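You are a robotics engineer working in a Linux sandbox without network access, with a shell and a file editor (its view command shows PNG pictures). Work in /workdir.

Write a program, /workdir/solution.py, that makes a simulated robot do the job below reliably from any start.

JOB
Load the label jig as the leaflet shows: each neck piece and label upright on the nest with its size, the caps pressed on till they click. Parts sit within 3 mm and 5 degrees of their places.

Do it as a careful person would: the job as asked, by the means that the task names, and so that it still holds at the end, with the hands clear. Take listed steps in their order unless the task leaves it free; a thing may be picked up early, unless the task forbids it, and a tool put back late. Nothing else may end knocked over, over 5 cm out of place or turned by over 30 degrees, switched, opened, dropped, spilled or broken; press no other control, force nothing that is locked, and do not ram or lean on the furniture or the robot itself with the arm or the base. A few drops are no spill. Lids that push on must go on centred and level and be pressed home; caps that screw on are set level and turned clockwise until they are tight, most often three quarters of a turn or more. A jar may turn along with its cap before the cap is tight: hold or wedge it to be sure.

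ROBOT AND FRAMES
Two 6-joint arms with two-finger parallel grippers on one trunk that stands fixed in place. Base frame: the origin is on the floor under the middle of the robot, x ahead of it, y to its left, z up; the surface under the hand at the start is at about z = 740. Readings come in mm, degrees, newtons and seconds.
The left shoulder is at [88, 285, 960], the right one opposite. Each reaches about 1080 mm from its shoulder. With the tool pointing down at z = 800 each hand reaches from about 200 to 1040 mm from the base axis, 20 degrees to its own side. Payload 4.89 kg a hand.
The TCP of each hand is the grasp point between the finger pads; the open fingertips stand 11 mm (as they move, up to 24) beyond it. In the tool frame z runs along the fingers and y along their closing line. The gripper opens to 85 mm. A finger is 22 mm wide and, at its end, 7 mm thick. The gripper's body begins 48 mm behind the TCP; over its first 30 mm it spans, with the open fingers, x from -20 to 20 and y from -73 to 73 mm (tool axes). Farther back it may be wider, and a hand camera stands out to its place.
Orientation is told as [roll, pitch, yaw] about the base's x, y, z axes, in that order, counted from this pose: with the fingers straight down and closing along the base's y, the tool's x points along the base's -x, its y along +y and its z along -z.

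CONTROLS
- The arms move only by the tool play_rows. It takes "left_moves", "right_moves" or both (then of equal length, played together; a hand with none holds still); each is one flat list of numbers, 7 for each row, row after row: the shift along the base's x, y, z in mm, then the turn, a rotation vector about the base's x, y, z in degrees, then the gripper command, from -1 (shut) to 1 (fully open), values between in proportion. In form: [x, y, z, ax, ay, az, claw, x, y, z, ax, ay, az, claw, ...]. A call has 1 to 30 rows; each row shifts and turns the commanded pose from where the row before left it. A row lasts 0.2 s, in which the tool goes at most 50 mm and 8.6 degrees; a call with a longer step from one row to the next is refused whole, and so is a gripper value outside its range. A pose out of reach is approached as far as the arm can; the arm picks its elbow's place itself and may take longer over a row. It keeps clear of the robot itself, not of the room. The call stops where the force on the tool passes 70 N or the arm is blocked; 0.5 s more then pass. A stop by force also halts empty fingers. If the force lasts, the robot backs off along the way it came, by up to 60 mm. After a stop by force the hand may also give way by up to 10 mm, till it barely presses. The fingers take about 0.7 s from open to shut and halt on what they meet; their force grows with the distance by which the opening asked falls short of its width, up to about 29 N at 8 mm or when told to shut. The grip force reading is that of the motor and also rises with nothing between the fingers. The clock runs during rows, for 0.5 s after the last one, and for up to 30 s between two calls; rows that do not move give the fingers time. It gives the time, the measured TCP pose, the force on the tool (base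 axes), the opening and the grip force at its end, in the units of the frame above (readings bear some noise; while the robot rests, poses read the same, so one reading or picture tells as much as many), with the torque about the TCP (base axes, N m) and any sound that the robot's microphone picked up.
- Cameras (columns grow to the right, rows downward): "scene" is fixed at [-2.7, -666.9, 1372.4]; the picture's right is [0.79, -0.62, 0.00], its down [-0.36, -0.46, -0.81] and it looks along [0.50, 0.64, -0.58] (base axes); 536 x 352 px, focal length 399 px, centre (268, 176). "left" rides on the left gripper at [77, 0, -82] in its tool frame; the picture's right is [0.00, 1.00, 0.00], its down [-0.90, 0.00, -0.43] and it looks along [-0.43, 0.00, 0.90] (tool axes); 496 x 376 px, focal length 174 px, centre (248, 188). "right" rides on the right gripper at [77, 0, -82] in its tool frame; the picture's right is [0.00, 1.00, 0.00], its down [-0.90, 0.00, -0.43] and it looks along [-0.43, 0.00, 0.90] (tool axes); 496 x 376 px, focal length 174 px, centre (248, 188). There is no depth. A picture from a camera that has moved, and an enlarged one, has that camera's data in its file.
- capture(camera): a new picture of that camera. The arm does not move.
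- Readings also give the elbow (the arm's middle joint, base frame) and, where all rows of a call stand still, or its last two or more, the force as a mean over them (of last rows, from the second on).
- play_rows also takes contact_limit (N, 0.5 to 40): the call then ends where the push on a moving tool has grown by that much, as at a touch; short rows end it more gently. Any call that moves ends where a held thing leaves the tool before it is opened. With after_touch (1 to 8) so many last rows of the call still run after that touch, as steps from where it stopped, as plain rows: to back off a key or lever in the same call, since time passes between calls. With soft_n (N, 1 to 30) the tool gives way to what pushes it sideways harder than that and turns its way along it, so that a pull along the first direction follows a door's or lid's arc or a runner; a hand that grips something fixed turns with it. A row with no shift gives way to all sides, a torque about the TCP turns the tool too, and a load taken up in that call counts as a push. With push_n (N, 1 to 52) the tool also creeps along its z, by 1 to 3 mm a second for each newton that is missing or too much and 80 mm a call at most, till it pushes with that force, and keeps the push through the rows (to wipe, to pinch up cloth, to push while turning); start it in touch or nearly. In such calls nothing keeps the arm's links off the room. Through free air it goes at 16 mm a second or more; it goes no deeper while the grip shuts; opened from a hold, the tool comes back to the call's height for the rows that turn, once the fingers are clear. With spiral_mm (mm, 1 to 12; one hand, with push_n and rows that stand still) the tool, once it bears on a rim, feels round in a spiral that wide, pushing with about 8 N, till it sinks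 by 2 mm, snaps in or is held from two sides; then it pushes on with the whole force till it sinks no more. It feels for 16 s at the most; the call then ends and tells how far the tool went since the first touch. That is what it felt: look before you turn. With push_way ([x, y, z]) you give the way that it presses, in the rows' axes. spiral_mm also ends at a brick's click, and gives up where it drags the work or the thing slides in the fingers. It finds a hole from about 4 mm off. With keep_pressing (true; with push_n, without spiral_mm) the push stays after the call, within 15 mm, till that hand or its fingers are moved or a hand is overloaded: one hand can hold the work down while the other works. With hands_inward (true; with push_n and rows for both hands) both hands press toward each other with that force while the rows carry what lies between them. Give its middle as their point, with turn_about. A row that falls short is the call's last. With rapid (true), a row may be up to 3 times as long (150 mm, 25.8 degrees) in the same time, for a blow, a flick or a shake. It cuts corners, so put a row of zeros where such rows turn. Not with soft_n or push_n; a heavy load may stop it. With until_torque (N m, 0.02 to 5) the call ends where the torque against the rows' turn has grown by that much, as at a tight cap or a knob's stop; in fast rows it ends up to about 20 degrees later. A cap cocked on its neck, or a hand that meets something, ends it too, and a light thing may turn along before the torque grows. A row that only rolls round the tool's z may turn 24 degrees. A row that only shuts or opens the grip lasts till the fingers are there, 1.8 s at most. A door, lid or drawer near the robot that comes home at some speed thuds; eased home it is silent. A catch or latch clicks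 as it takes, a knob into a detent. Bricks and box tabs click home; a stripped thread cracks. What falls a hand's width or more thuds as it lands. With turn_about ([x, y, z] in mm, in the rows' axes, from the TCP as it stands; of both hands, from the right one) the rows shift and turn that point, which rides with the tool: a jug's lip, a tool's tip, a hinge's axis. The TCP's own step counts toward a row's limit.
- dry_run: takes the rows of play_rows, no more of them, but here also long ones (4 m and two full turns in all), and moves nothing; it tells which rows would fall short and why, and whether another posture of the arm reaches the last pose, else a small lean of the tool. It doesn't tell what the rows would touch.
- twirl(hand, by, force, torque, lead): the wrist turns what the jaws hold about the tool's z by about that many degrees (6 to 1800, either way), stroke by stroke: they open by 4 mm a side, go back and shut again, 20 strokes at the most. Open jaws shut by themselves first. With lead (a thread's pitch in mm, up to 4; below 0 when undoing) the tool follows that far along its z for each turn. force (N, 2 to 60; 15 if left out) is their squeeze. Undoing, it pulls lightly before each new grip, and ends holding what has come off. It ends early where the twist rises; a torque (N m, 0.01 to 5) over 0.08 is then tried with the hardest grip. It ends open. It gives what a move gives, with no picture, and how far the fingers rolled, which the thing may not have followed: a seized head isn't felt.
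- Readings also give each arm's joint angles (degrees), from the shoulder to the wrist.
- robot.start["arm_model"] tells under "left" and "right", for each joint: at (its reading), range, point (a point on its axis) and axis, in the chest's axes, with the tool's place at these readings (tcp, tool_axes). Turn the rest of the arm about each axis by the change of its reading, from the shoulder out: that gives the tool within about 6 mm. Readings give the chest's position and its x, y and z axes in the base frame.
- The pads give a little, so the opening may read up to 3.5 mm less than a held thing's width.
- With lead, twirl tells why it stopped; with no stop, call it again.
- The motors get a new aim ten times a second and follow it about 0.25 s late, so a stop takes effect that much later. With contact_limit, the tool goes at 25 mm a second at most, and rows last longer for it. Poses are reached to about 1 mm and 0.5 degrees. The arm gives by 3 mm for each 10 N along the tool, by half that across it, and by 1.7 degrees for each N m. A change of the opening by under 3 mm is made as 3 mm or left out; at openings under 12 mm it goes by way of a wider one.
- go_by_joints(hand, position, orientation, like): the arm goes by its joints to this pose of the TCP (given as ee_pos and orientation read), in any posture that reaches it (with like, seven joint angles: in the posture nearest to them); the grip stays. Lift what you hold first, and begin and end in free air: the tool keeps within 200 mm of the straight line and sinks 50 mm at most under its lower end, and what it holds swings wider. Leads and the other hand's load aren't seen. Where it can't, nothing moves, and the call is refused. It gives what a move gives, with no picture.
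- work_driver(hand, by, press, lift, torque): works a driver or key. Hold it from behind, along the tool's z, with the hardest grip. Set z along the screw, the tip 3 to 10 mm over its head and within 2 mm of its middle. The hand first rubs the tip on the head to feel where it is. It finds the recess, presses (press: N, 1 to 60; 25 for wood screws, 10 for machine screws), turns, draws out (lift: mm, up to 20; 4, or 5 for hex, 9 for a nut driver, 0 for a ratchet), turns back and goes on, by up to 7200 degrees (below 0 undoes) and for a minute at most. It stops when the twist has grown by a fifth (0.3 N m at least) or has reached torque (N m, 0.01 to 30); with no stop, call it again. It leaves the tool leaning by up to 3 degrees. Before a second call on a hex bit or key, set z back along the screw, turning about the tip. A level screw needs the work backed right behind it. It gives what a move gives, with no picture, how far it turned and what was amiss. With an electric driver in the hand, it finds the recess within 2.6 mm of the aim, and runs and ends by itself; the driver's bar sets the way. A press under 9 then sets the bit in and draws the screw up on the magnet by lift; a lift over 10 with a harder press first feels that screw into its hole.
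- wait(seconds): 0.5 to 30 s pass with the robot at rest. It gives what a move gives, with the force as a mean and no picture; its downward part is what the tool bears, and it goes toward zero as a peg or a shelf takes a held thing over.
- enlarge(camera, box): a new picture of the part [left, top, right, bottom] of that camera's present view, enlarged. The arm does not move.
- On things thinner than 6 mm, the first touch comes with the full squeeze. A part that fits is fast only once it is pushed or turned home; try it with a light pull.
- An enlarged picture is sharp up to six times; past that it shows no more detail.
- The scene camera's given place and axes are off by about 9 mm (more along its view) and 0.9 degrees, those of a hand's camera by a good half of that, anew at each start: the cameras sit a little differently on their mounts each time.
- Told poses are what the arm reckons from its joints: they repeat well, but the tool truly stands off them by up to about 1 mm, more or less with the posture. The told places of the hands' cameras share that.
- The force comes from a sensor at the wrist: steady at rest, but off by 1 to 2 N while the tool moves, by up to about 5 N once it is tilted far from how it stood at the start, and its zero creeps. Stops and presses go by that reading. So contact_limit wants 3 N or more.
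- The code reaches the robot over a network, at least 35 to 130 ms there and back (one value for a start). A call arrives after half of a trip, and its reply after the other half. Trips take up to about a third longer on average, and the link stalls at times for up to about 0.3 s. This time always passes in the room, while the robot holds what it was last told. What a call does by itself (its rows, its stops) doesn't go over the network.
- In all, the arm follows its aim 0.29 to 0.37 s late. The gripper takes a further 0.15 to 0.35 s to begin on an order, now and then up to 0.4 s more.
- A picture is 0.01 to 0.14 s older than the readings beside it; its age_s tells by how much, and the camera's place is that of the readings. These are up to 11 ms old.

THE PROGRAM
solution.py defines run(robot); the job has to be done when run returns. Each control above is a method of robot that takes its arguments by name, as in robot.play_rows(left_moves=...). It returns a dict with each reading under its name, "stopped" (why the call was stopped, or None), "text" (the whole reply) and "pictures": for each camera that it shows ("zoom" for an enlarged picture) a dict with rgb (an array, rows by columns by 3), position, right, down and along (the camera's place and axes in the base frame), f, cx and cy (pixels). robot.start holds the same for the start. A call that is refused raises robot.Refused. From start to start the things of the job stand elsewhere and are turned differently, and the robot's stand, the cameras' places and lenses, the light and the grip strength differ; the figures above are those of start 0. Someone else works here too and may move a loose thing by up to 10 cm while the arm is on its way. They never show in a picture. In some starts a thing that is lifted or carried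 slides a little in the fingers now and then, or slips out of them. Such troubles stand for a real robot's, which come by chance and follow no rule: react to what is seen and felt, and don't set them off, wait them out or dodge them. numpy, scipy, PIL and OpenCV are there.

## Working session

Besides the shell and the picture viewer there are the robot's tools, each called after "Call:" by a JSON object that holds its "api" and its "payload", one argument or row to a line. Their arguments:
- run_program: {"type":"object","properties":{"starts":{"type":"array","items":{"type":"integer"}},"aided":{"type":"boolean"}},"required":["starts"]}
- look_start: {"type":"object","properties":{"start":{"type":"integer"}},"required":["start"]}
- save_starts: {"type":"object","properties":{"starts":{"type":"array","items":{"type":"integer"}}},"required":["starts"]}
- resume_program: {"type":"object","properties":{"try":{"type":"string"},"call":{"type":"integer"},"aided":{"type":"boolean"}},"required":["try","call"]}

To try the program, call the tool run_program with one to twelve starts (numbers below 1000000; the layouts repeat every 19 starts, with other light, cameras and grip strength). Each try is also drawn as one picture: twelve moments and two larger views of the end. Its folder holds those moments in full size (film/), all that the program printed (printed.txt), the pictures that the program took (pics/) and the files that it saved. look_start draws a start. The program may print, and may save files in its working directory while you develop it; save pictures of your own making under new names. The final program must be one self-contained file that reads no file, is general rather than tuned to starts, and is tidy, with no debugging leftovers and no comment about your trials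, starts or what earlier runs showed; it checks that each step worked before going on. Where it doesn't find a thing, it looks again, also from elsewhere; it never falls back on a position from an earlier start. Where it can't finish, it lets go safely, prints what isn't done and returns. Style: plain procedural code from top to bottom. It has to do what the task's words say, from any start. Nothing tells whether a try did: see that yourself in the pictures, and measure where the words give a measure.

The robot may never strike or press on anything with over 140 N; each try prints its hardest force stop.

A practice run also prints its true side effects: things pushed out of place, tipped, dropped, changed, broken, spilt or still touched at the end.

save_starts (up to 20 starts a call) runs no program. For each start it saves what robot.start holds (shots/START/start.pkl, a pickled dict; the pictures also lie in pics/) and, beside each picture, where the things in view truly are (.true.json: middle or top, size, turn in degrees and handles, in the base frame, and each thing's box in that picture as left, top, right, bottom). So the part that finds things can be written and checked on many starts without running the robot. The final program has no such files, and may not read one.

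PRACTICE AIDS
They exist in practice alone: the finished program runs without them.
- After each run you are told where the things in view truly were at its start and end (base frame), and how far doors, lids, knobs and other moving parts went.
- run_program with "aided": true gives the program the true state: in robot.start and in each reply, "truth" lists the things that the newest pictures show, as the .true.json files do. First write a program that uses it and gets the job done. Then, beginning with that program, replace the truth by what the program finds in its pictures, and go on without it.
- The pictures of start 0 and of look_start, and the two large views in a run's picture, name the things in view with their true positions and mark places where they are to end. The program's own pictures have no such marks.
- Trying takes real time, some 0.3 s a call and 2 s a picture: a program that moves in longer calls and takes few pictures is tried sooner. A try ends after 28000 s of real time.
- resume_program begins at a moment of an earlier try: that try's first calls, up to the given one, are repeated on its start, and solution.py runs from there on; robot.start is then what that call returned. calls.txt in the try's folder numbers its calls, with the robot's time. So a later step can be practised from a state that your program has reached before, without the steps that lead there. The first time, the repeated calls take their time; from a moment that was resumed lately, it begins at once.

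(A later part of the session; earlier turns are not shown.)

```bash
cd /workdir && cat src/c_work.py | head -520
```

```text
# ---------------------------------------------------------------- finding the loose parts

# For each kind, in the leaflet's order: the hand; the height that it mostly lies at, over the jig's top;
# over the part's underside the height of the fingertips, the least height of a finger's corner, and at its
# place the height of what is under the fingers; the grip's y; the openings to come down with, to squeeze
# to, that are read in the hold, and to let go with; how far off it may be in the fingers (see fit).
KINDS = {
    "pad": dict(hand="left", level=-4, tips=2.5, corner=1.5, floor=0, y=0,
                wide=67, shut=48, held=54.5, loose=64, slack=(8, 0.5, 2, 1, 4, 1)),
    "neck piece": dict(hand="left", level=3, tips=-3, corner=-5.5, floor=0, y=-2.8,
                       wide=60, shut=43.5, held=48.4, loose=56, slack=(8, 1.5, 1.5, 5, 3, 2)),
    "guide": dict(hand="right", level=3, tips=7, corner=4.5, floor=3, y=0,
                  wide=32, shut=0, held=13.9, loose=28, slack=(8, 0.4, 2, 0.6, 3, 0.6)),
    "cap": dict(hand="right", level=-4, tips=8.5, corner=4, floor=0, y=0,
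                wide=27, shut=0, held=17.2, loose=26, slack=(5, 0.4, 2, 0.01, 3, 1)),
    "label": dict(hand="right", level=3, tips=-4.3, corner=-5.8, floor=3, y=0,
                  wide=37, shut=25, held=28.1, loose=34, slack=(8, 0.6, 1.5, 1.5, 3, 2)),
}
SURVEY = [(-130, 300), (30, 300), (-130, 0), (30, 0), (-260, 250), (-130, 520), (30, 520), (-130, -250), (30, -250)]
THIN = ("neck piece", "label")
HOVER = 40.0


def places(kind):
    """The places for a kind of part: the size that each takes, if it matters, and its pose in the jig."""
    nests = list(zip(world["sizes"], STICKERS))
    if kind == "pad":
        return [(None, pose(x + STICKER_TO_NEST, y, 0, -90)) for _, (x, y) in nests]
    if kind == "neck piece":
        return [(size, pose(x + STICKER_TO_NEST, y, 8, -90)) for size, (x, y) in nests]
    if kind == "guide":
        return [(None, pose(x + STICKER_TO_WINDOW, 0, 9.5, -90)) for _, (x, y) in nests if y > 0]
    if kind == "cap":
        return [(None, pose(x + STICKER_TO_WINDOW, np.sign(y) * POST_Y, 12.5)) for _, (x, y) in nests]
    return [(size, pose(x + STICKER_TO_WINDOW, y, 9.5, -90)) for size, (x, y) in nests]


def place_pose(kind, index):
    return world["plate"][KINDS[kind]["hand"]] @ places(kind)[index][1]


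def parts_of(kind, placed=None):
    return [part for part in world["parts"]
            if part["kind"] == kind and placed in (None, part["place"] is not None)]


def forget(gone):
    world["parts"] = [part for part in world["parts"] if not any(part is other for other in gone)]


def fixtures(hand):
    """The table, the trays with their rests, and the bare jig."""
    plate = world["plate"][hand]
    found = [solid(world["room"], (-245, 450), (-800, 800), (-40, -PLATE_HEIGHT)),
             solid(plate, (-95, 95), (-140, 140), (-PLATE_HEIGHT, 0))]
    for side, tray in world["tray"].items():
        found += [block(raised(tray, -8), 0, 0, *TRAY_HALF, 8), *(block(tray, *rest, 7) for rest in RESTS[side])]
    for (x, y), (wall_x, wall_y, *half), end in itertools.product(STICKERS, NEST_WALLS, (-1, 1)):
        found.append(block(plate, x + STICKER_TO_NEST + wall_x, y + end * wall_y, *half, 5))
    return found + [block(plate, *post[:2, 3], 4, 4, POST_TOP) for _, post in places("cap")]


def surroundings(part):
    """All that stands or lies round a part."""
    others = [block(levelled(other["T"]) if other["place"] is not None else other["T"], *box, 2)
              for other in world["parts"] if other is not part for box in BULK[other["kind"]]]
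    return world["furniture"] + fixtures(KINDS[part["kind"]]["hand"]) + others


def footprint(kind, grown=0.0, spacing=2):
    """Points all over a part's underside, in its seat."""
    x, y = np.meshgrid(*(np.linspace(-half, half, int(2 * half / spacing) + 1) for half in extent(kind)[:2] + grown))
    inside = in_neck(x, y, grown) | (kind != "neck piece")
    return np.stack([x, y, 0 * x], -1)[inside]


def settle_height(part, within):
    """Set a level part's height to that of what is under it, if it is seen so near."""
    seat = seat_of(part)
    misses = ground(terrain(surroundings(part)), carry(seat, footprint(part["kind"], -1))) - seat[2, 3]
    if abs(misses).min() < within and tilt_of(seat) < 1:
        part["T"] = raised(part["T"], misses[abs(misses).argmin()])


def is_new(kind, T):
    """Whether a part seen there is one more, and within the bounds of the work."""
    x, y, _ = carry(inverse(world["room"]), T[:3, 3])
    known = parts_of(kind) + (parts_of("guide") if kind == "cap" else [])
    return (-255 < x < 180 and (y > -440 or x < -20) and len(parts_of(kind)) < len(places(kind))
            and all(apart(T, part["T"]) > SEARCH[kind][5] for part in known))


def survey(wanted):
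    """Look for the loose parts of a kind and for their neighbours, farther afield till all are found."""
    hand = KINDS[wanted]["hand"]
    kinds = [wanted] + {"pad": ["neck piece"], "cap": ["label"]}.get(wanted, [])
    forget([part for kind in kinds for part in parts_of(kind, placed=False)])
    spots = [carry(world["room"], [x, SIDE[hand] * y, 0]) for x, y in SURVEY]
    if world["lost_at"] is not None:
        spots.insert(0, np.array([*world["lost_at"][:2], spots[0][2]]))
    doubtful = []
    for number, centre in enumerate(spots):
        missing = [kind for kind in kinds if len(parts_of(kind)) < len(places(kind))]
        if not missing or wanted not in missing and number > 1 or number > 4 and parts_of(wanted, placed=False):
            break
        if stand_over(hand, centre, 340):
            view = look(hand)
            for kind in missing:
                for T in spot(view, kind, centre + [0, 0, KINDS[kind]["level"]], 200)[:10]:
                    part = is_new(kind, T) and recognise(look_at_part(hand, kind, T), kind, T[:3, 3], 12)
                    if part and is_new(kind, part["T"]):
                        settle_height(part, 5)
                        (world["parts"] if part["support"] > 0.7 else doubtful).append(part)
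        if number >= 3:
            doubtful = admit_doubtful(wanted, doubtful)
    world["lost_at"] = None
    if not parts_of(wanted, placed=False):
        raise Trouble(f"no loose {wanted} was found")


def admit_doubtful(kind, doubtful):
    """Look closer at the likeliest of the doubtful finds, and take up those that prove to be parts."""
    for part in sorted((part for part in doubtful if part["kind"] == kind), key=lambda part: -part["support"])[:4]:
        if is_new(kind, part["T"]) and all(apart(part["T"], T) > 15 for T in world["false"]):
            if examine(part):
                world["parts"].append(part)
            else:
                world["false"].append(part["T"])
    return []


def lose(part, how="is not where it was"):
    """Give a part up for lost, so that all loose ones of its kind are looked for anew."""
    world["lost_at"] = (hand_pose(KINDS[part["kind"]]["hand"]) if part is world["held"] else part["T"])[:3, 3]
    forget([part, *parts_of(part["kind"], placed=False)])
    raise Trouble(f"a {part['kind']} {how}")


def examine(part):
    """Look at a part from three sides to tell just how it lies. Tells whether it is there."""
    kind, hand = part["kind"], KINDS[part["kind"]]["hand"]
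    middle, views = middle_of(part), []
    for aside in ((0, -95, 0), (0, 95, 0), (-70, 0, 0)):
        if stand_over(hand, middle + aside, 185):
            views.append(look_at_part(hand, kind, seat_of(part), 22))
    if len(views) < 2:
        return False
    best = part["T"], 0
    for height in (0, 8, -8):
        if kind == "cap":
            found = spot(views[-1], kind, middle + [0, 0, height - CAP_HEIGHT / 2], 18)
            fitted = fit_cap(views, raised(found[0], CAP_HEIGHT / 2)[:3, 3]) if found else best
        else:
            leans = [pose(), *(pose(0, 0, 0, 0, *lean) for lean in ((12, 0), (-12, 0), (0, 15), (0, -15)))]
            starts = [raised(part["T"], height), *(raised(levelled(part["T"]), height) @ lean for lean in leans)]
            fitted = best_fit(views, kind, part["size"], starts, (10, 10, 10, 10, 20, 20))
        best = max(best, fitted, key=lambda result: result[1])
        if best[1] > 0.75:
            break
    if best[1] > 0.55:
        part.update(T=best[0], examined=True)
        settle_height(part, 1.2)
    return best[1] > 0.55


def look_again(hand, part):
    """Update a part's pose from where the hand is."""
    kind = part["kind"]
    view = look_at_part(hand, kind, part["T"])
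    slack = (10, 10, 0.1, 10, 0.1, 0.1) if part.get("examined") else LOOSE_SLACK
    if kind == "cap":
        slack = (1, 3.5, 3.5, 0.01, 3, 8) if is_lying(part) else (3.5, 3.5, 1, 0.01, 1, 1)
    T, support = fit([view], kind, part["size"], part["T"], slack)
    if support < (0.38 if kind == "cap" else 0.6):
        found = kind != "cap" and recognise(look_at_part(hand, kind, part["T"], 45), kind, part["T"][:3, 3], 30)
        if not found or found["support"] < 0.6 or found["size"] != part["size"]:
            lose(part)
        T = found["T"]
    part["T"] = T


# ---------------------------------------------------------------- taking and putting

def seat_of(part):
    """The frame that grips are told in: the part's own, but level under a cap, with x along a lying one."""
    T = part["T"]
    if part["kind"] != "cap":
        return T if tilt_of(T) > (2 if part.get("examined") else 4) else levelled(T)
    yaw = np.degrees(np.arctan2(T[1, 2], T[0, 2])) if is_lying(part) else 0
    return pose(*middle_of(part) - [0, 0, CAP_HEIGHT / 2], yaw)


def is_lying(cap):
    return abs(cap["T"][2, 2]) < 0.7


def grip_at(kind, turn, pitch, along=0.0, wider=0.0, cost=0.0, **other):
    """A way to grip: the kind's figures, a cost, and the hand's pose in the part's seat."""
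    grip = dict(KINDS[kind], **other)
    grip.update({gap: grip[gap] + wider for gap in ("wide", "shut", "held", "loose")})
    lean = np.sin(np.radians(pitch))
    tips = max(grip["tips"], grip["corner"] + 11 * abs(lean))
    G = pose(0, grip["y"], tips, turn) @ pose(along - 4 * lean, pitch=pitch) @ pose(z=finger_reach(grip["held"]))
    return dict(grip, cost=cost + abs(pitch) + abs(along), pose=G)


def grips_for(part):
    """The ways to grip a part."""
    kind = part["kind"]
    if kind in THIN:
        return free_pinches(part)
    if kind != "cap":
        return [grip_at(kind, turn, pitch) for turn in (0, 180) for pitch in (0, 10, 20, 30, 45, 57)]
    ways = [(turn, {}) for turn in range(-150, 151, 15)]
    if is_lying(part):
        ways = [(turn, {} if turn % 180 else dict(tips=3.5, corner=2)) for turn in (-90, 90, 0, 180)]
    return [grip_at(kind, turn, pitch, along, cost=-pitch / 2, **other)
            for turn, other in ways for pitch in (0, 10, 20, 30, 45) for along in (0, -4, 4, -8, 8)]


def fingertips(narrow, wide):
    """Points on the ends of the fingers, which shut from one opening to the other."""
    return np.array([(x, side * y, z - finger_reach(narrow)) for side in (-1, 1) for x in np.linspace(-12, 12, 7)
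                     for z, inner, outer in ((0, 1.5, 5.5), (3, 0, 8), (10, 0, 16), (20, 0, 16))
                     for y in np.linspace(narrow / 2 + inner, wide / 2 + outer, 4)])


def pinches(part):
    """The ways to pinch a thin part, anywhere along its edges, each with the points of its fingertips."""
    kind, grips = part["kind"], []
    for turn, pitch, along, shallow in itertools.product((0, 180, 90, -90), (0, 10, 20, 30, 45, -30),
                                                         range(-36, 37, 3), (0, 1.1)):
        figures = dict(tips=KINDS[kind]["tips"] + shallow, corner=KINDS[kind]["corner"] + shallow, cost=15 * shallow)
        if kind == "label":
            half = LABEL_HALF_LENGTH[part["size"]], 14.25
            if turn % 180:
                half, figures = half[::-1], dict(figures, wider=2 * (half[0] - half[1]), cost=figures["cost"] + 25)
            grip = grip_at(kind, turn, pitch, along, **figures)
            edge = carry(inverse(grip["pose"]) @ pose(yaw=turn), grid(half[0], 1)[:, None] * [1, 0, 0])
            held = ((abs(edge[:, 0]) < 11) & (edge[:, 2] > 3 - finger_reach(grip["held"]))).sum()
            if held >= 6 and abs(yaw_of(pose(yaw=-90) @ grip["pose"])) < 150:
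                grips.append(dict(grip, cost=grip["cost"] + 3 * max(0, 14 - held)))
        elif turn % 180 == 0 and abs(along) < 25:
            aside = along if turn == 0 else -along
            figures.update(y=KINDS[kind]["y"] + 0.0036 * along ** 2, wider=-0.004 * along ** 2)
            grips.append(grip_at(kind, turn + 0.32 * aside, pitch, along, **figures))
    return grips, np.array([carry(grip["pose"], fingertips(grip["held"], grip["wide"])) for grip in grips])


def stand_free(heights, T, points):
    """Which of these sets of points, in the frame T, stand clear of the ground."""
    points = carry(T, points)
    return (points[..., 2] > ground(heights, points) + 0.3).all(-1)


def free_pinches(part):
    """The pinches that have room for the fingertips beside and under the edges, and that have not failed twice."""
    seat, heights = seat_of(part), terrain(surroundings(part))
    grips, tips = pinches(part)
    free, roomy = (stand_free(area, seat, tips) for area in (heights, ndimage.maximum_filter(heights, 5)))
    return [dict(grip, cost=grip["cost"] + 30 * (not is_roomy)) for grip, is_free, is_roomy in zip(grips, free, roomy)
            if is_free and failures(seat @ grip["pose"]) < 2]


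def choose(hand, options, gap, solids):
    """The number of the cheapest (cost, pose) option that keeps clear and that the arm can come down to."""
    hull, ranked = hand_hull(gap), []
    for number, (cost, G) in enumerate(options):
        lowest = carry(G, hull[:, :3])[:, 2].min()
        near = [box for box in solids if box["top"] > lowest + 0.5]
        if abs(yaw_of(G)) < 160 and fits(G, hull, near):
            crowding = (np.maximum(7 - clearances(G, hull, near), 0) ** 2).sum()
            turning = abs(yaw_of(G)) / 20 + abs(yaw_of(G) - yaw_of(hand_pose(hand))) / 60
            ranked.append((cost + crowding / 2 + turning, number))
    for _, number in sorted(ranked):
        if route(hand, raised(options[number][1], HOVER), options[number][1]):
            return number
    raise Trouble(f"the {hand} hand finds no way to {np.round(options[0][1][:3, 3])}")


def holds(part):
    grip = part["grip"]
    gap = reading(grip["hand"], "finger_gap")
    return not world["slipped"] and max(grip["shut"] + 1.5, grip["held"] - 3.5) < gap < grip["held"] + 3.5


def check_hold(part):
    if not holds(part):
        lose(part, "is not in the fingers")


def failures(G):
    """How often a grip has failed with the fingertips about as they stand at G, whichever way round."""
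    corners = list(itertools.product((-11, 11), (-15, 15), [-23]))
    return sum(np.linalg.norm(abs(carry(inverse(G) @ bad, corners)) - [11, 15, 23], axis=1).max() < 6.5
               for bad in world["failed"])


def take(part, grips):
    """Come over a part, look once more, grip it and lift it."""
    kind, seat = part["kind"], seat_of(part)
    hand = KINDS[kind]["hand"]
    options = [(grip["cost"] + 60 * failures(seat @ grip["pose"]), seat @ grip["pose"]) for grip in grips]
    grip = grips[choose(hand, options, grips[0]["wide"], world["furniture"] if kind in THIN else surroundings(part))]
    travel(hand, raised(seat @ grip["pose"], HOVER), gap=grip["wide"])
    look_again(hand, part)
    settle_height(part, 1.2 if part.get("examined") and kind in THIN else 2.5)
    goal = seat_of(part) @ grip["pose"]
    if apart(seat, seat_of(part)) > 10 or abs(wrap(yaw_of(seat) - yaw_of(seat_of(part)))) > 10:
        raise Trouble(f"the {kind} has been moved")
    if lower(hand, goal, step=4) > 2:
        world["failed"].append(goal)
        raise Trouble(f"the fingers met something beside the {kind}")
    set_gap(hand, grip["shut"])
    if kind == "cap" and tilt_of(part["T"]) < 30:
        part["T"] = pose(*part["T"][:3, 3], yaw_of(goal))
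    part.update(grip=grip, in_hand=inverse(hand_pose(hand)) @ part["T"], home=part["T"])
    world.update(held=part, slipped=False)
    if holds(part):
        rise(hand, HOVER / 2 if kind == "label" else HOVER)
    if not holds(part):
        world["failed"].append(goal)
    check_hold(part)


def release(part):
    """Open the fingers, at first by a little for a thin part, which clings to them, and rise."""
    grip = part["grip"]
    part["T"] = hand_pose(grip["hand"]) @ part["in_hand"]
    if part["kind"] in THIN:
        set_gap(grip["hand"], grip["held"] + 3.1)
    set_gap(grip["hand"], grip["loose"])
    world["held"] = None
    rise(grip["hand"], HOVER)


def measure_in_hand(part):
    """See how the part sits in the fingers."""
    kind = part["kind"]
    hand = KINDS[kind]["hand"]
    check_hold(part)
    expected = hand_pose(hand) @ part["in_hand"]
    if kind == "guide":
        near = np.sign(carry(inverse(part["in_hand"]), CAMERA_IN_HAND)[0])
        view = look_at(hand, carry(expected, list(itertools.product((near * 15, near * 105), (-28, 28), [3]))))
    else:
        view = look_at_part(hand, kind, expected)
    in_sight = 0.2 if kind == "cap" else 0.45
    T, support = fit([view], kind, part["size"], expected, KINDS[kind]["slack"], in_sight)
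    if support < 0.75:
        slack = np.multiply(KINDS[kind]["slack"], (2, 2, 3, 2, 5, 2))
        starts = [expected @ pose(x, pitch=pitch) for x in (0, -8, 8) for pitch in (0, -12, 12)]
        other = best_fit([view], kind, part["size"], starts, slack, in_sight)
        T, support = other if other[1] > support + 0.1 else (T, support)
    if support < 0.45:
        raise Trouble(f"the {kind} is not seen clearly in the fingers")
    part["in_hand"] = inverse(hand_pose(hand)) @ T


def touching_pose(part, T):
    """The hand's pose that has the part at T, raised to where the fingers rest on what is under them."""
    grip = part["grip"]
    G = T @ inverse(part["in_hand"])
    lowest = carry(G, hand_hull(grip["held"])[:, :3])[:, 2].min()
    return raised(G, max(0, T[2, 3] + grip["floor"] - lowest))


def bring_label(label, goal):
    """Carry a label low and crosswise along the lane between the guides, where it cannot fall into a gap."""
    hand, solids = label["grip"]["hand"], surroundings(label)
    plate, grip = world["plate"][hand], inverse(label["in_hand"])
    start, end = (inverse(plate) @ G @ label["in_hand"] for G in (hand_pose(hand), goal))
    across = min((0, 180), key=lambda yaw: abs(yaw_of(plate @ pose(yaw=yaw) @ grip)))
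    lane = [(LANE_X, np.clip(start[1, 3], -190, 190)), (LANE_X, end[1, 3])] if apart(start, end) > 30 else []
    corners = carry(label["in_hand"], footprint("label")[::7])
    hull = np.concatenate([hand_hull(label["grip"]["held"]), np.pad(corners, ((0, 0), (0, 1)))]) + [0, 0, 0, 2.5]
    for height in (end[2, 3], 48):
        way = [at_height(start, max(start[2, 3], height)), *(pose(*at, height, across) for at in [*lane, end[:2, 3]])]
        way = [hand_pose(hand), *(plate @ T @ grip for T in [*way, at_height(end, height), end])]
        rows = [row for A, B in zip(way, way[1:]) if abs(A - B).max() > 0.1
                for row in rows_between(A, B, 40, 23) + [STILL]]
        fine = [row for A, B in zip(way, way[1:]) for row in rows_between(A, B, 8)]
        if all(fits(G, hull, solids) for G in poses_along(way[0], fine)) and not short_rows(hand, rows[:30]):
            play(hand, rows, rapid=True)
            return check_hold(label)
    return travel(hand, goal)


def put(part, index):
    """Carry the held part over its place, see how it is held, and lower it till it touches down."""
    kind, grip = part["kind"], part["grip"]
    hand = grip["hand"]
    turns = {"pad": (0, 180), "guide": (0, 180), "cap": range(0, 360, 30)}.get(kind, (0,))
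    options = [(0, touching_pose(part, place_pose(kind, index) @ pose(yaw=turn))) for turn in turns]
    turn = pose(yaw=turns[choose(hand, options, grip["loose"], surroundings(part))])
    goal = touching_pose(part, place_pose(kind, index) @ turn)
    if kind == "label":
        bring_label(part, raised(goal, 6))
    else:
        travel(hand, raised(goal, 30))
    if follow_jig(hand):
        travel(hand, raised(touching_pose(part, place_pose(kind, index) @ turn), 30))
    for x, y in ((0, 0), (0, 0), (0.9, 0), (-0.9, 0), (0, 0.9), (0, -0.9)):
        if (x, y) == (0, 0):
            measure_in_hand(part)
        goal = touching_pose(part, pose(x, y) @ place_pose(kind, index) @ turn)
        height = lower(hand, goal, beyond=4, force=10 if kind in ("guide", "cap") else 4)
        check_hold(part)
        if height < {"pad": 1.8, "cap": 4.5}.get(kind, 3):
            release(part)
            return
        move(hand, raised(goal, 16), step=10)
    raise Trouble(f"the {kind} does not go down into its place")


def let_go(hand):
    """Put what the hand holds back where it came from, or else down where it is, and rise clear."""
    part = world["held"]
    if part is not None and holds(part):
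        goal = part["home"] @ inverse(part["in_hand"])
        try:
            travel(hand, raised(goal, HOVER))
            lower(hand, goal, beyond=0.5)
        except Trouble:
            if holds(part):
                lower(hand, at_height(hand_pose(hand), TABLE_Z + 15), step=4)
        if holds(part):
            return release(part)
    if part is not None:
        world["lost_at"] = hand_pose(hand)[:3, 3]
        forget([part, *parts_of(part["kind"], placed=False)])
        set_gap(hand, max(part["grip"]["loose"], reading(hand, "finger_gap") + 6))
    world["held"] = None
    rise(hand, max(10, SAFE_Z - hand_pose(hand)[2, 3]))


# ---------------------------------------------------------------- the caps

TURN_FROM, TURN_TO = 57, -33


def turning_grip(turn, pitch):
    return grip_at("cap", turn, pitch, tips=0, corner=1.3)


def set_down(cap, grips):
    """Set the held cap down, by one of these grips, where the guides lay and where it can be turned over."""
    seats = [world["tray"]["right"] @ pose(x, y, 0, yaw)
             for x in (-5, -45, 35) for y in (-50, -80) for yaw in range(-90, 91, 30)]
    obstacles = [box for box in surroundings(cap) if box["top"] > seats[0][2, 3] + 3]
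    leaning = turning_grip(0, TURN_FROM)["pose"]
    free = [seat for seat in seats if all(apart(seat, other["T"]) > 55 for other in world["parts"] if other is not cap)
            and clearances(seat @ leaning, hand_hull(30), obstacles).min() > 8]
    while free:
        number = choose("right", [(0, seat @ grip) for seat in free for grip in grips], 28, obstacles)
        seat = free.pop(number // len(grips))
        if route("right", raised(seat @ leaning, HOVER), seat @ leaning):
            goal = seat @ grips[number % len(grips)]
            travel("right", raised(goal, HOVER))
            check_hold(cap)
            lower("right", goal, beyond=12)
            release(cap)
            cap["on_bench"] = True
            return
    raise Trouble("there is no room to turn the cap over")


def right_cap(cap):
    """Bring a cap that lies or is upside down a step nearer to standing: into the open, then a quarter turn a time."""
    turns = (0,) if is_lying(cap) else range(-120, 121, 30)
    if cap.pop("on_bench", False):
        take(cap, [turning_grip(turn, TURN_FROM) for turn in turns])
        set_down(cap, [turning_grip(0, TURN_TO)["pose"]])
    else:
        take(cap, grips_for(cap))
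        in_seat = inverse(seat_of(cap)) @ cap["T"] @ inverse(cap["in_hand"])
        set_down(cap, [pose(yaw=turn) @ in_seat for turn in turns])


def press_cap(index, clicks):
    """Press the cap home with the shut fingertips, harder and harder till it has clicked."""
    top = raised(place_pose("cap", index), CAP_HEIGHT + finger_reach(0))
    travel("right", raised(top, 15), gap=0)
    set_gap("right", 0)
    if abs(lower("right", top, beyond=2) - 1.5) > 3.5:
        raise Trouble("the cap does not stand on its post")
    for force in (15, 28, 40, 51):
        play("right", [STILL] * 6, push_n=force)
        if world["clicks"] > clicks or index in world["clicked"]:
            world["clicked"].add(index)
            break
    else:
        print("A cap was pressed as hard as can be, but no click was heard.")
    move("right", raised(top, HOVER), step=20)


# ---------------------------------------------------------------- thin parts that lie flat

NECK_PRESS = pose(0, -5, 1.5, 90), 50


def slides(kind):
    """The ways to slide a thin part: the fingertips' pose in its seat, their opening, and its poses step by step.

    A neck piece follows fingertips that press on it. A label is pushed by the fingertips' sharp sides.
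    """
    if kind == "label":
        moves = [(pose(yaw=way) @ pose(-edge - 11), gap, pose(yaw=way) @ pose(3, 0, 0, bend) @ pose(yaw=-way))
                 for way, edge, gap in ((0, 28.5, 12), (180, 28.5, 12), (90, 14.3, 30), (270, 14.3, 30))
                 for bend in (0, 1, -1, 2, -2, 3.5, -3.5)]
    else:
        steps = [pose(yaw=way) @ pose(3) @ pose(yaw=-way) for way in range(0, 360, 30)] + [pose(yaw=3), pose(yaw=-3)]
        moves = [(*NECK_PRESS, step) for step in steps]
    return [(fingers, gap, np.array([np.linalg.matrix_power(step, n) for n in range(31)]))
            for fingers, gap, step in moves]


def trace_slide(heights, T, body, fingers, gap, steps):
    """Follow a slide from the level pose T, as far as nothing is in the way; body: the part's underside in T.
```

```bash
cd /workdir && cat src/c_work.py | sed -n '520,760p'
```

```text
    Gives for each step the pose, how low the fingertips can stay, whether the part lies flat, and whether it is borne.
    """
    way = T @ steps
    under = ground(heights, carry(way, body)) - T[2, 3]
    flat = (under < 0.9).all(1)
    tips = np.concatenate([fingertips(gap, gap) + [x, 0, finger_reach(gap)] for x in (0, -3)])
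    floor = (ground(heights, carry(way @ fingers, tips)) - tips[:, 2]).max(1)
    floor = np.maximum(np.maximum.accumulate(floor), T[2, 3] - 2.5)
    edge = body[np.argsort(np.linalg.norm(body[:, :2] - fingers[:2, 3], axis=1))[:3], 2].min()
    free = ((under < body[:, 2] + 1.2).all(1) & (flat | ~np.maximum.accumulate(flat))
            & (floor < T[2, 3] + edge + fingers[2, 3] + 0.9))
    angles = np.radians(range(0, 360, 45))
    reaches = body[:, :2] @ [np.cos(angles), np.sin(angles)]
    borne = np.where(under[..., None] > -0.9, reaches, 0).max(1).min(1) > 4
    count = np.logical_and.accumulate(free).sum()
    return way[:count], floor[:count], flat[:count], borne[:count]


def plan_slides(part, place):
    """Yield first slides, best first, of ways that lead a thin part to where it can be pinched or to its place."""
    kind, heights = part["kind"], terrain(surroundings(part))
    seat, moves = seat_of(part), slides(kind)
    body = carry(seat, footprint(kind, -0.5, 4 if kind == "label" else 7))
    level = ground(heights, body[body[:, 2] < body[:, 2].min() + 1.5]).max()
    start = at_height(levelled(seat), min(level, body[:, 2].min() + 1.5))
    body = carry(inverse(start), body)
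    body[:, 2] = body[:, 2].clip(0) * (tilt_of(seat) > 1)
    if kind == "label" and apart(start, place) < 25:
        def error(T):
            return np.linalg.norm((carry(T, body) - carry(place, body))[:, :2], axis=1).mean()
        nudges = [(error(way[n]), fingers, gap, way[:n + 1], floor[n]) for fingers, gap, steps in moves
                  for way, floor, _, _ in [trace_slide(heights, start, body, fingers, gap, steps)]
                  for n in range(1, len(way)) if error(way[n]) < error(start) - 1]
        yield from (nudge[1:] for nudge in sorted(nudges, key=lambda nudge: nudge[0])[:12])
    grips, tips = pinches(part)
    tips = tips[[number for number, grip in enumerate(grips) if grip["cost"] < 60 and pitch_of(grip["pose"]) == 0]]
    roomy = ndimage.maximum_filter(heights, 5)
    queue, known, order = [(0, 0, start, None, False)], set(), itertools.count(1)
    while queue and len(known) < 12000:
        cost, _, T, first, arrived = heapq.heappop(queue)
        if arrived:
            yield first
            continue
        for fingers, gap, steps in moves:
            way, floor, flat, borne = trace_slide(heights, T, body * [1, 1, first is None], fingers, gap, steps)
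            for n in range(1, len(way)):
                if not borne[n] and flat[n]:
                    break
                cell = tuple(np.round([*way[n][:2, 3] / 5, yaw_of(way[n]) / 12]))
                if flat[n] and cell not in known:
                    overhangs = ground(heights, carry(way[n], body)).min() < T[2, 3] - 3
                    arrived = overhangs and stand_free(roomy, way[n], tips).any()
                    if arrived or n % 5 == 0 or n == len(way) - 1:
                        known.add(cell)
                        slide = first or (fingers, gap, way[:n + 1], floor[n])
                        heapq.heappush(queue, (cost + 40 + n - 1000 * arrived, next(order), way[n], slide, arrived))
                    if arrived:
                        break


def slide(part, fingers, gap, way, floor):
    """Bring the fingertips down by feel and slide a thin part through the poses of the way. Tells whether it could."""
    hand, pushed = KINDS[part["kind"]]["hand"], part["kind"] == "label"
    tips = [way[0] @ fingers @ pose(-3 * pushed), *(T @ fingers for T in way[1:])]
    paths = [[at_height(T @ pose(yaw=turn), floor + finger_reach(gap)) for T in tips] for turn in (0, 180)]
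    path = min(paths, key=lambda path: max(abs(yaw_of(G)) for G in path))
    if not route(hand, raised(path[0], 15), path[0], path[-1]):
        return False
    travel(hand, raised(path[0], 15), gap=gap)
    set_gap(hand, gap)
    felt = lower(hand, path[0], beyond=2.5, force=3)
    if felt > 2.5:
        raise Trouble(f"the fingers met something at the {part['kind']}")
    depth = 0.7 if felt < -1.9 else (0.8 if pushed else 1.5) - felt
    move(hand, raised(path[0], 1.5))
    for lift in (0, 0.6, 1.2, 1.8):
        nearest = min(range(len(path)), key=lambda n: apart(path[n], hand_pose(hand)))
        rest = [raised(G, lift - depth) for G in path[max(0, nearest - 1):]]
        if not move(hand, *rest, step=5, contact_limit=3.5 if felt < -1.9 else 9):
            break
    part["T"] = way[-1]
    rise(hand, HOVER)
    return True


def nudge_neck(piece, place):
    """Slide a neck piece that lies on its pad to its place, and a little on, since it lags behind the fingers."""
    seat = levelled(piece["T"])
    way = at_height(inverse(seat) @ place, 0)
    lag = pose(*way[:2, 3] / max(np.hypot(*way[:2, 3]), 1.5) * 1.1, 0, np.clip(yaw_of(way), -1.8, 1.8))
    slide(piece, *NECK_PRESS, [seat, seat @ levelled(way) @ lag], seat[2, 3] + 1.5)


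def work_free(part, place):
    """Slide a thin part that cannot be pinched where it lies a step toward where it can."""
    plans = itertools.islice(plan_slides(part, place), 30)
    if not any(slide(part, *plan) for plan in plans):
        raise Trouble(f"the {part['kind']} lies where it can neither be pinched nor slid")


# ---------------------------------------------------------------- the job

def off_place(part, index):
    """How far a part is from a place: level distance, height and turn."""
    kind = part["kind"]
    error = inverse(place_pose(kind, index)) @ part["T"]
    turn = 0 if kind == "cap" else wrap(yaw_of(error), 180 if kind in ("pad", "guide") else 360)
    return np.array([np.hypot(*error[:2, 3]), abs(error[2, 3]), max(abs(turn), tilt_of(error))])


def sits(part, index):
    limits = {"neck piece": (1.7, 1.2, 2.7), "label": (3, 1.5, 5)}.get(part["kind"], (2.5, 2.5, 3.5))
    return all(off_place(part, index) < limits)


def confirm(part, index):
    """Look whether the part sits at its place, and note that it does."""
    kind = part["kind"]
    hand, place = KINDS[kind]["hand"], place_pose(kind, index)
    part["place"] = None
    slack = (3, 3, 1, 0.01, 1, 1) if kind == "cap" else (6, 6, 1, 6, 1.5, 1.5)
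    part["T"], support = fit([look_at_part(hand, kind, place)], kind, part["size"], place, slack)
    if support < 0.5:
        lose(part)
    if not sits(part, index):
        raise Trouble(f"the {kind} does not sit true")
    part["place"] = index
    settle_height(part, 2.5)


def next_part(kind):
    """The loose part to load next: one that lies on the jig or on another first, else the nearest."""
    plate = world["plate"][KINDS[kind]["hand"]]

    def rank(part):
        on_jig = in_box(*carry(inverse(plate), part["T"][:3, 3])[:2], 110, 170)
        tries = sum(apart(part["T"], T) < 20 for T in world["tried"])
        high = part["T"][2, 3] > plate[2, 3] + KINDS[kind]["level"] + 3 and kind != "cap"
        return not part.get("on_bench"), tries // 2, not on_jig, not high, apart(part["T"], plate)
    part = min(parts_of(kind, placed=False), key=rank)
    world["tried"].append(part["T"])
    return part


def next_place(part):
    """The empty place for a part: the one that it is at, else the farthest."""
    kind = part["kind"]
    filled = [other["place"] for other in parts_of(kind, placed=True)]
    distances = {index: apart(place_pose(kind, index), part["T"]) for index, (size, _) in enumerate(places(kind))
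                 if index not in filled and size == part["size"]}
    if not distances:
        lose(part)
    return max(distances, key=lambda index: (distances[index] < 25, distances[index]))


def load_one(kind, wary):
    """Bring one loose part to its place, or a step nearer to it."""
    if not parts_of(kind, placed=False):
        survey(kind)
    part = next_part(kind)
    if (wary or kind == "cap") and not examine(part):
        lose(part)
    index, clicks = next_place(part), world["clicks"]
    if kind == "cap" and tilt_of(part["T"]) > 45:
        return right_cap(part)
    if kind == "neck piece" and all(off_place(part, index) < (25, 1.2, 30)) and not sits(part, index):
        nudge_neck(part, place_pose(kind, index))
    elif not sits(part, index):
        grips = grips_for(part)
        if not grips and not wary:
            raise Trouble(f"there seems to be no room to grip the {kind}")
        if not grips:
            return work_free(part, place_pose(kind, index))
        take(part, grips)
        put(part, index)
    elif kind != "cap":
        part["place"] = index
        return
    if kind == "cap":
        press_cap(index, clicks)
    confirm(part, index)


def load_all(kind):
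    """Load all parts of a kind, trying again after each trouble."""
    hand, troubles, checked = KINDS[kind]["hand"], [], False
    for _ in range(40):
        try:
            if len(parts_of(kind, placed=True)) < len(places(kind)):
                load_one(kind, wary=bool(troubles))
            elif checked:
                return
            else:
                checked = True
                stand_over(hand, world["plate"][hand][:3, 3], 230)
                follow_jig(hand)
                for part in parts_of(kind, placed=True):
                    confirm(part, part["place"])
        except Trouble as trouble:
            print(f"Trying again: {trouble}.")
            let_go(hand)
            troubles.append(str(trouble))
            if len(troubles) > 12 or troubles.count(f"no loose {kind} was found") > 1:
                break
    raise Trouble(f"not every {kind} could be loaded")


def run(robot):
    begin(robot)
    undone = list(KINDS)
    try:
        learn_room()
        for kind in KINDS:
            if kind == "guide":
                park("left")
            load_all(kind)
            undone.remove(kind)
    except (Trouble, robot.Refused) as trouble:
        print(f"Stopped: {trouble}.")
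    for hand in SIDE:
        try:
            if world["held"] is not None and KINDS[world["held"]["kind"]]["hand"] == hand:
                let_go(hand)
            park(hand)
        except (Trouble, robot.Refused) as trouble:
            print(f"The {hand} hand is not parked: {trouble}.")
    print("Not done: " + ", ".join(kind + "s" for kind in undone) + "." if undone else "The jig is loaded.")
```

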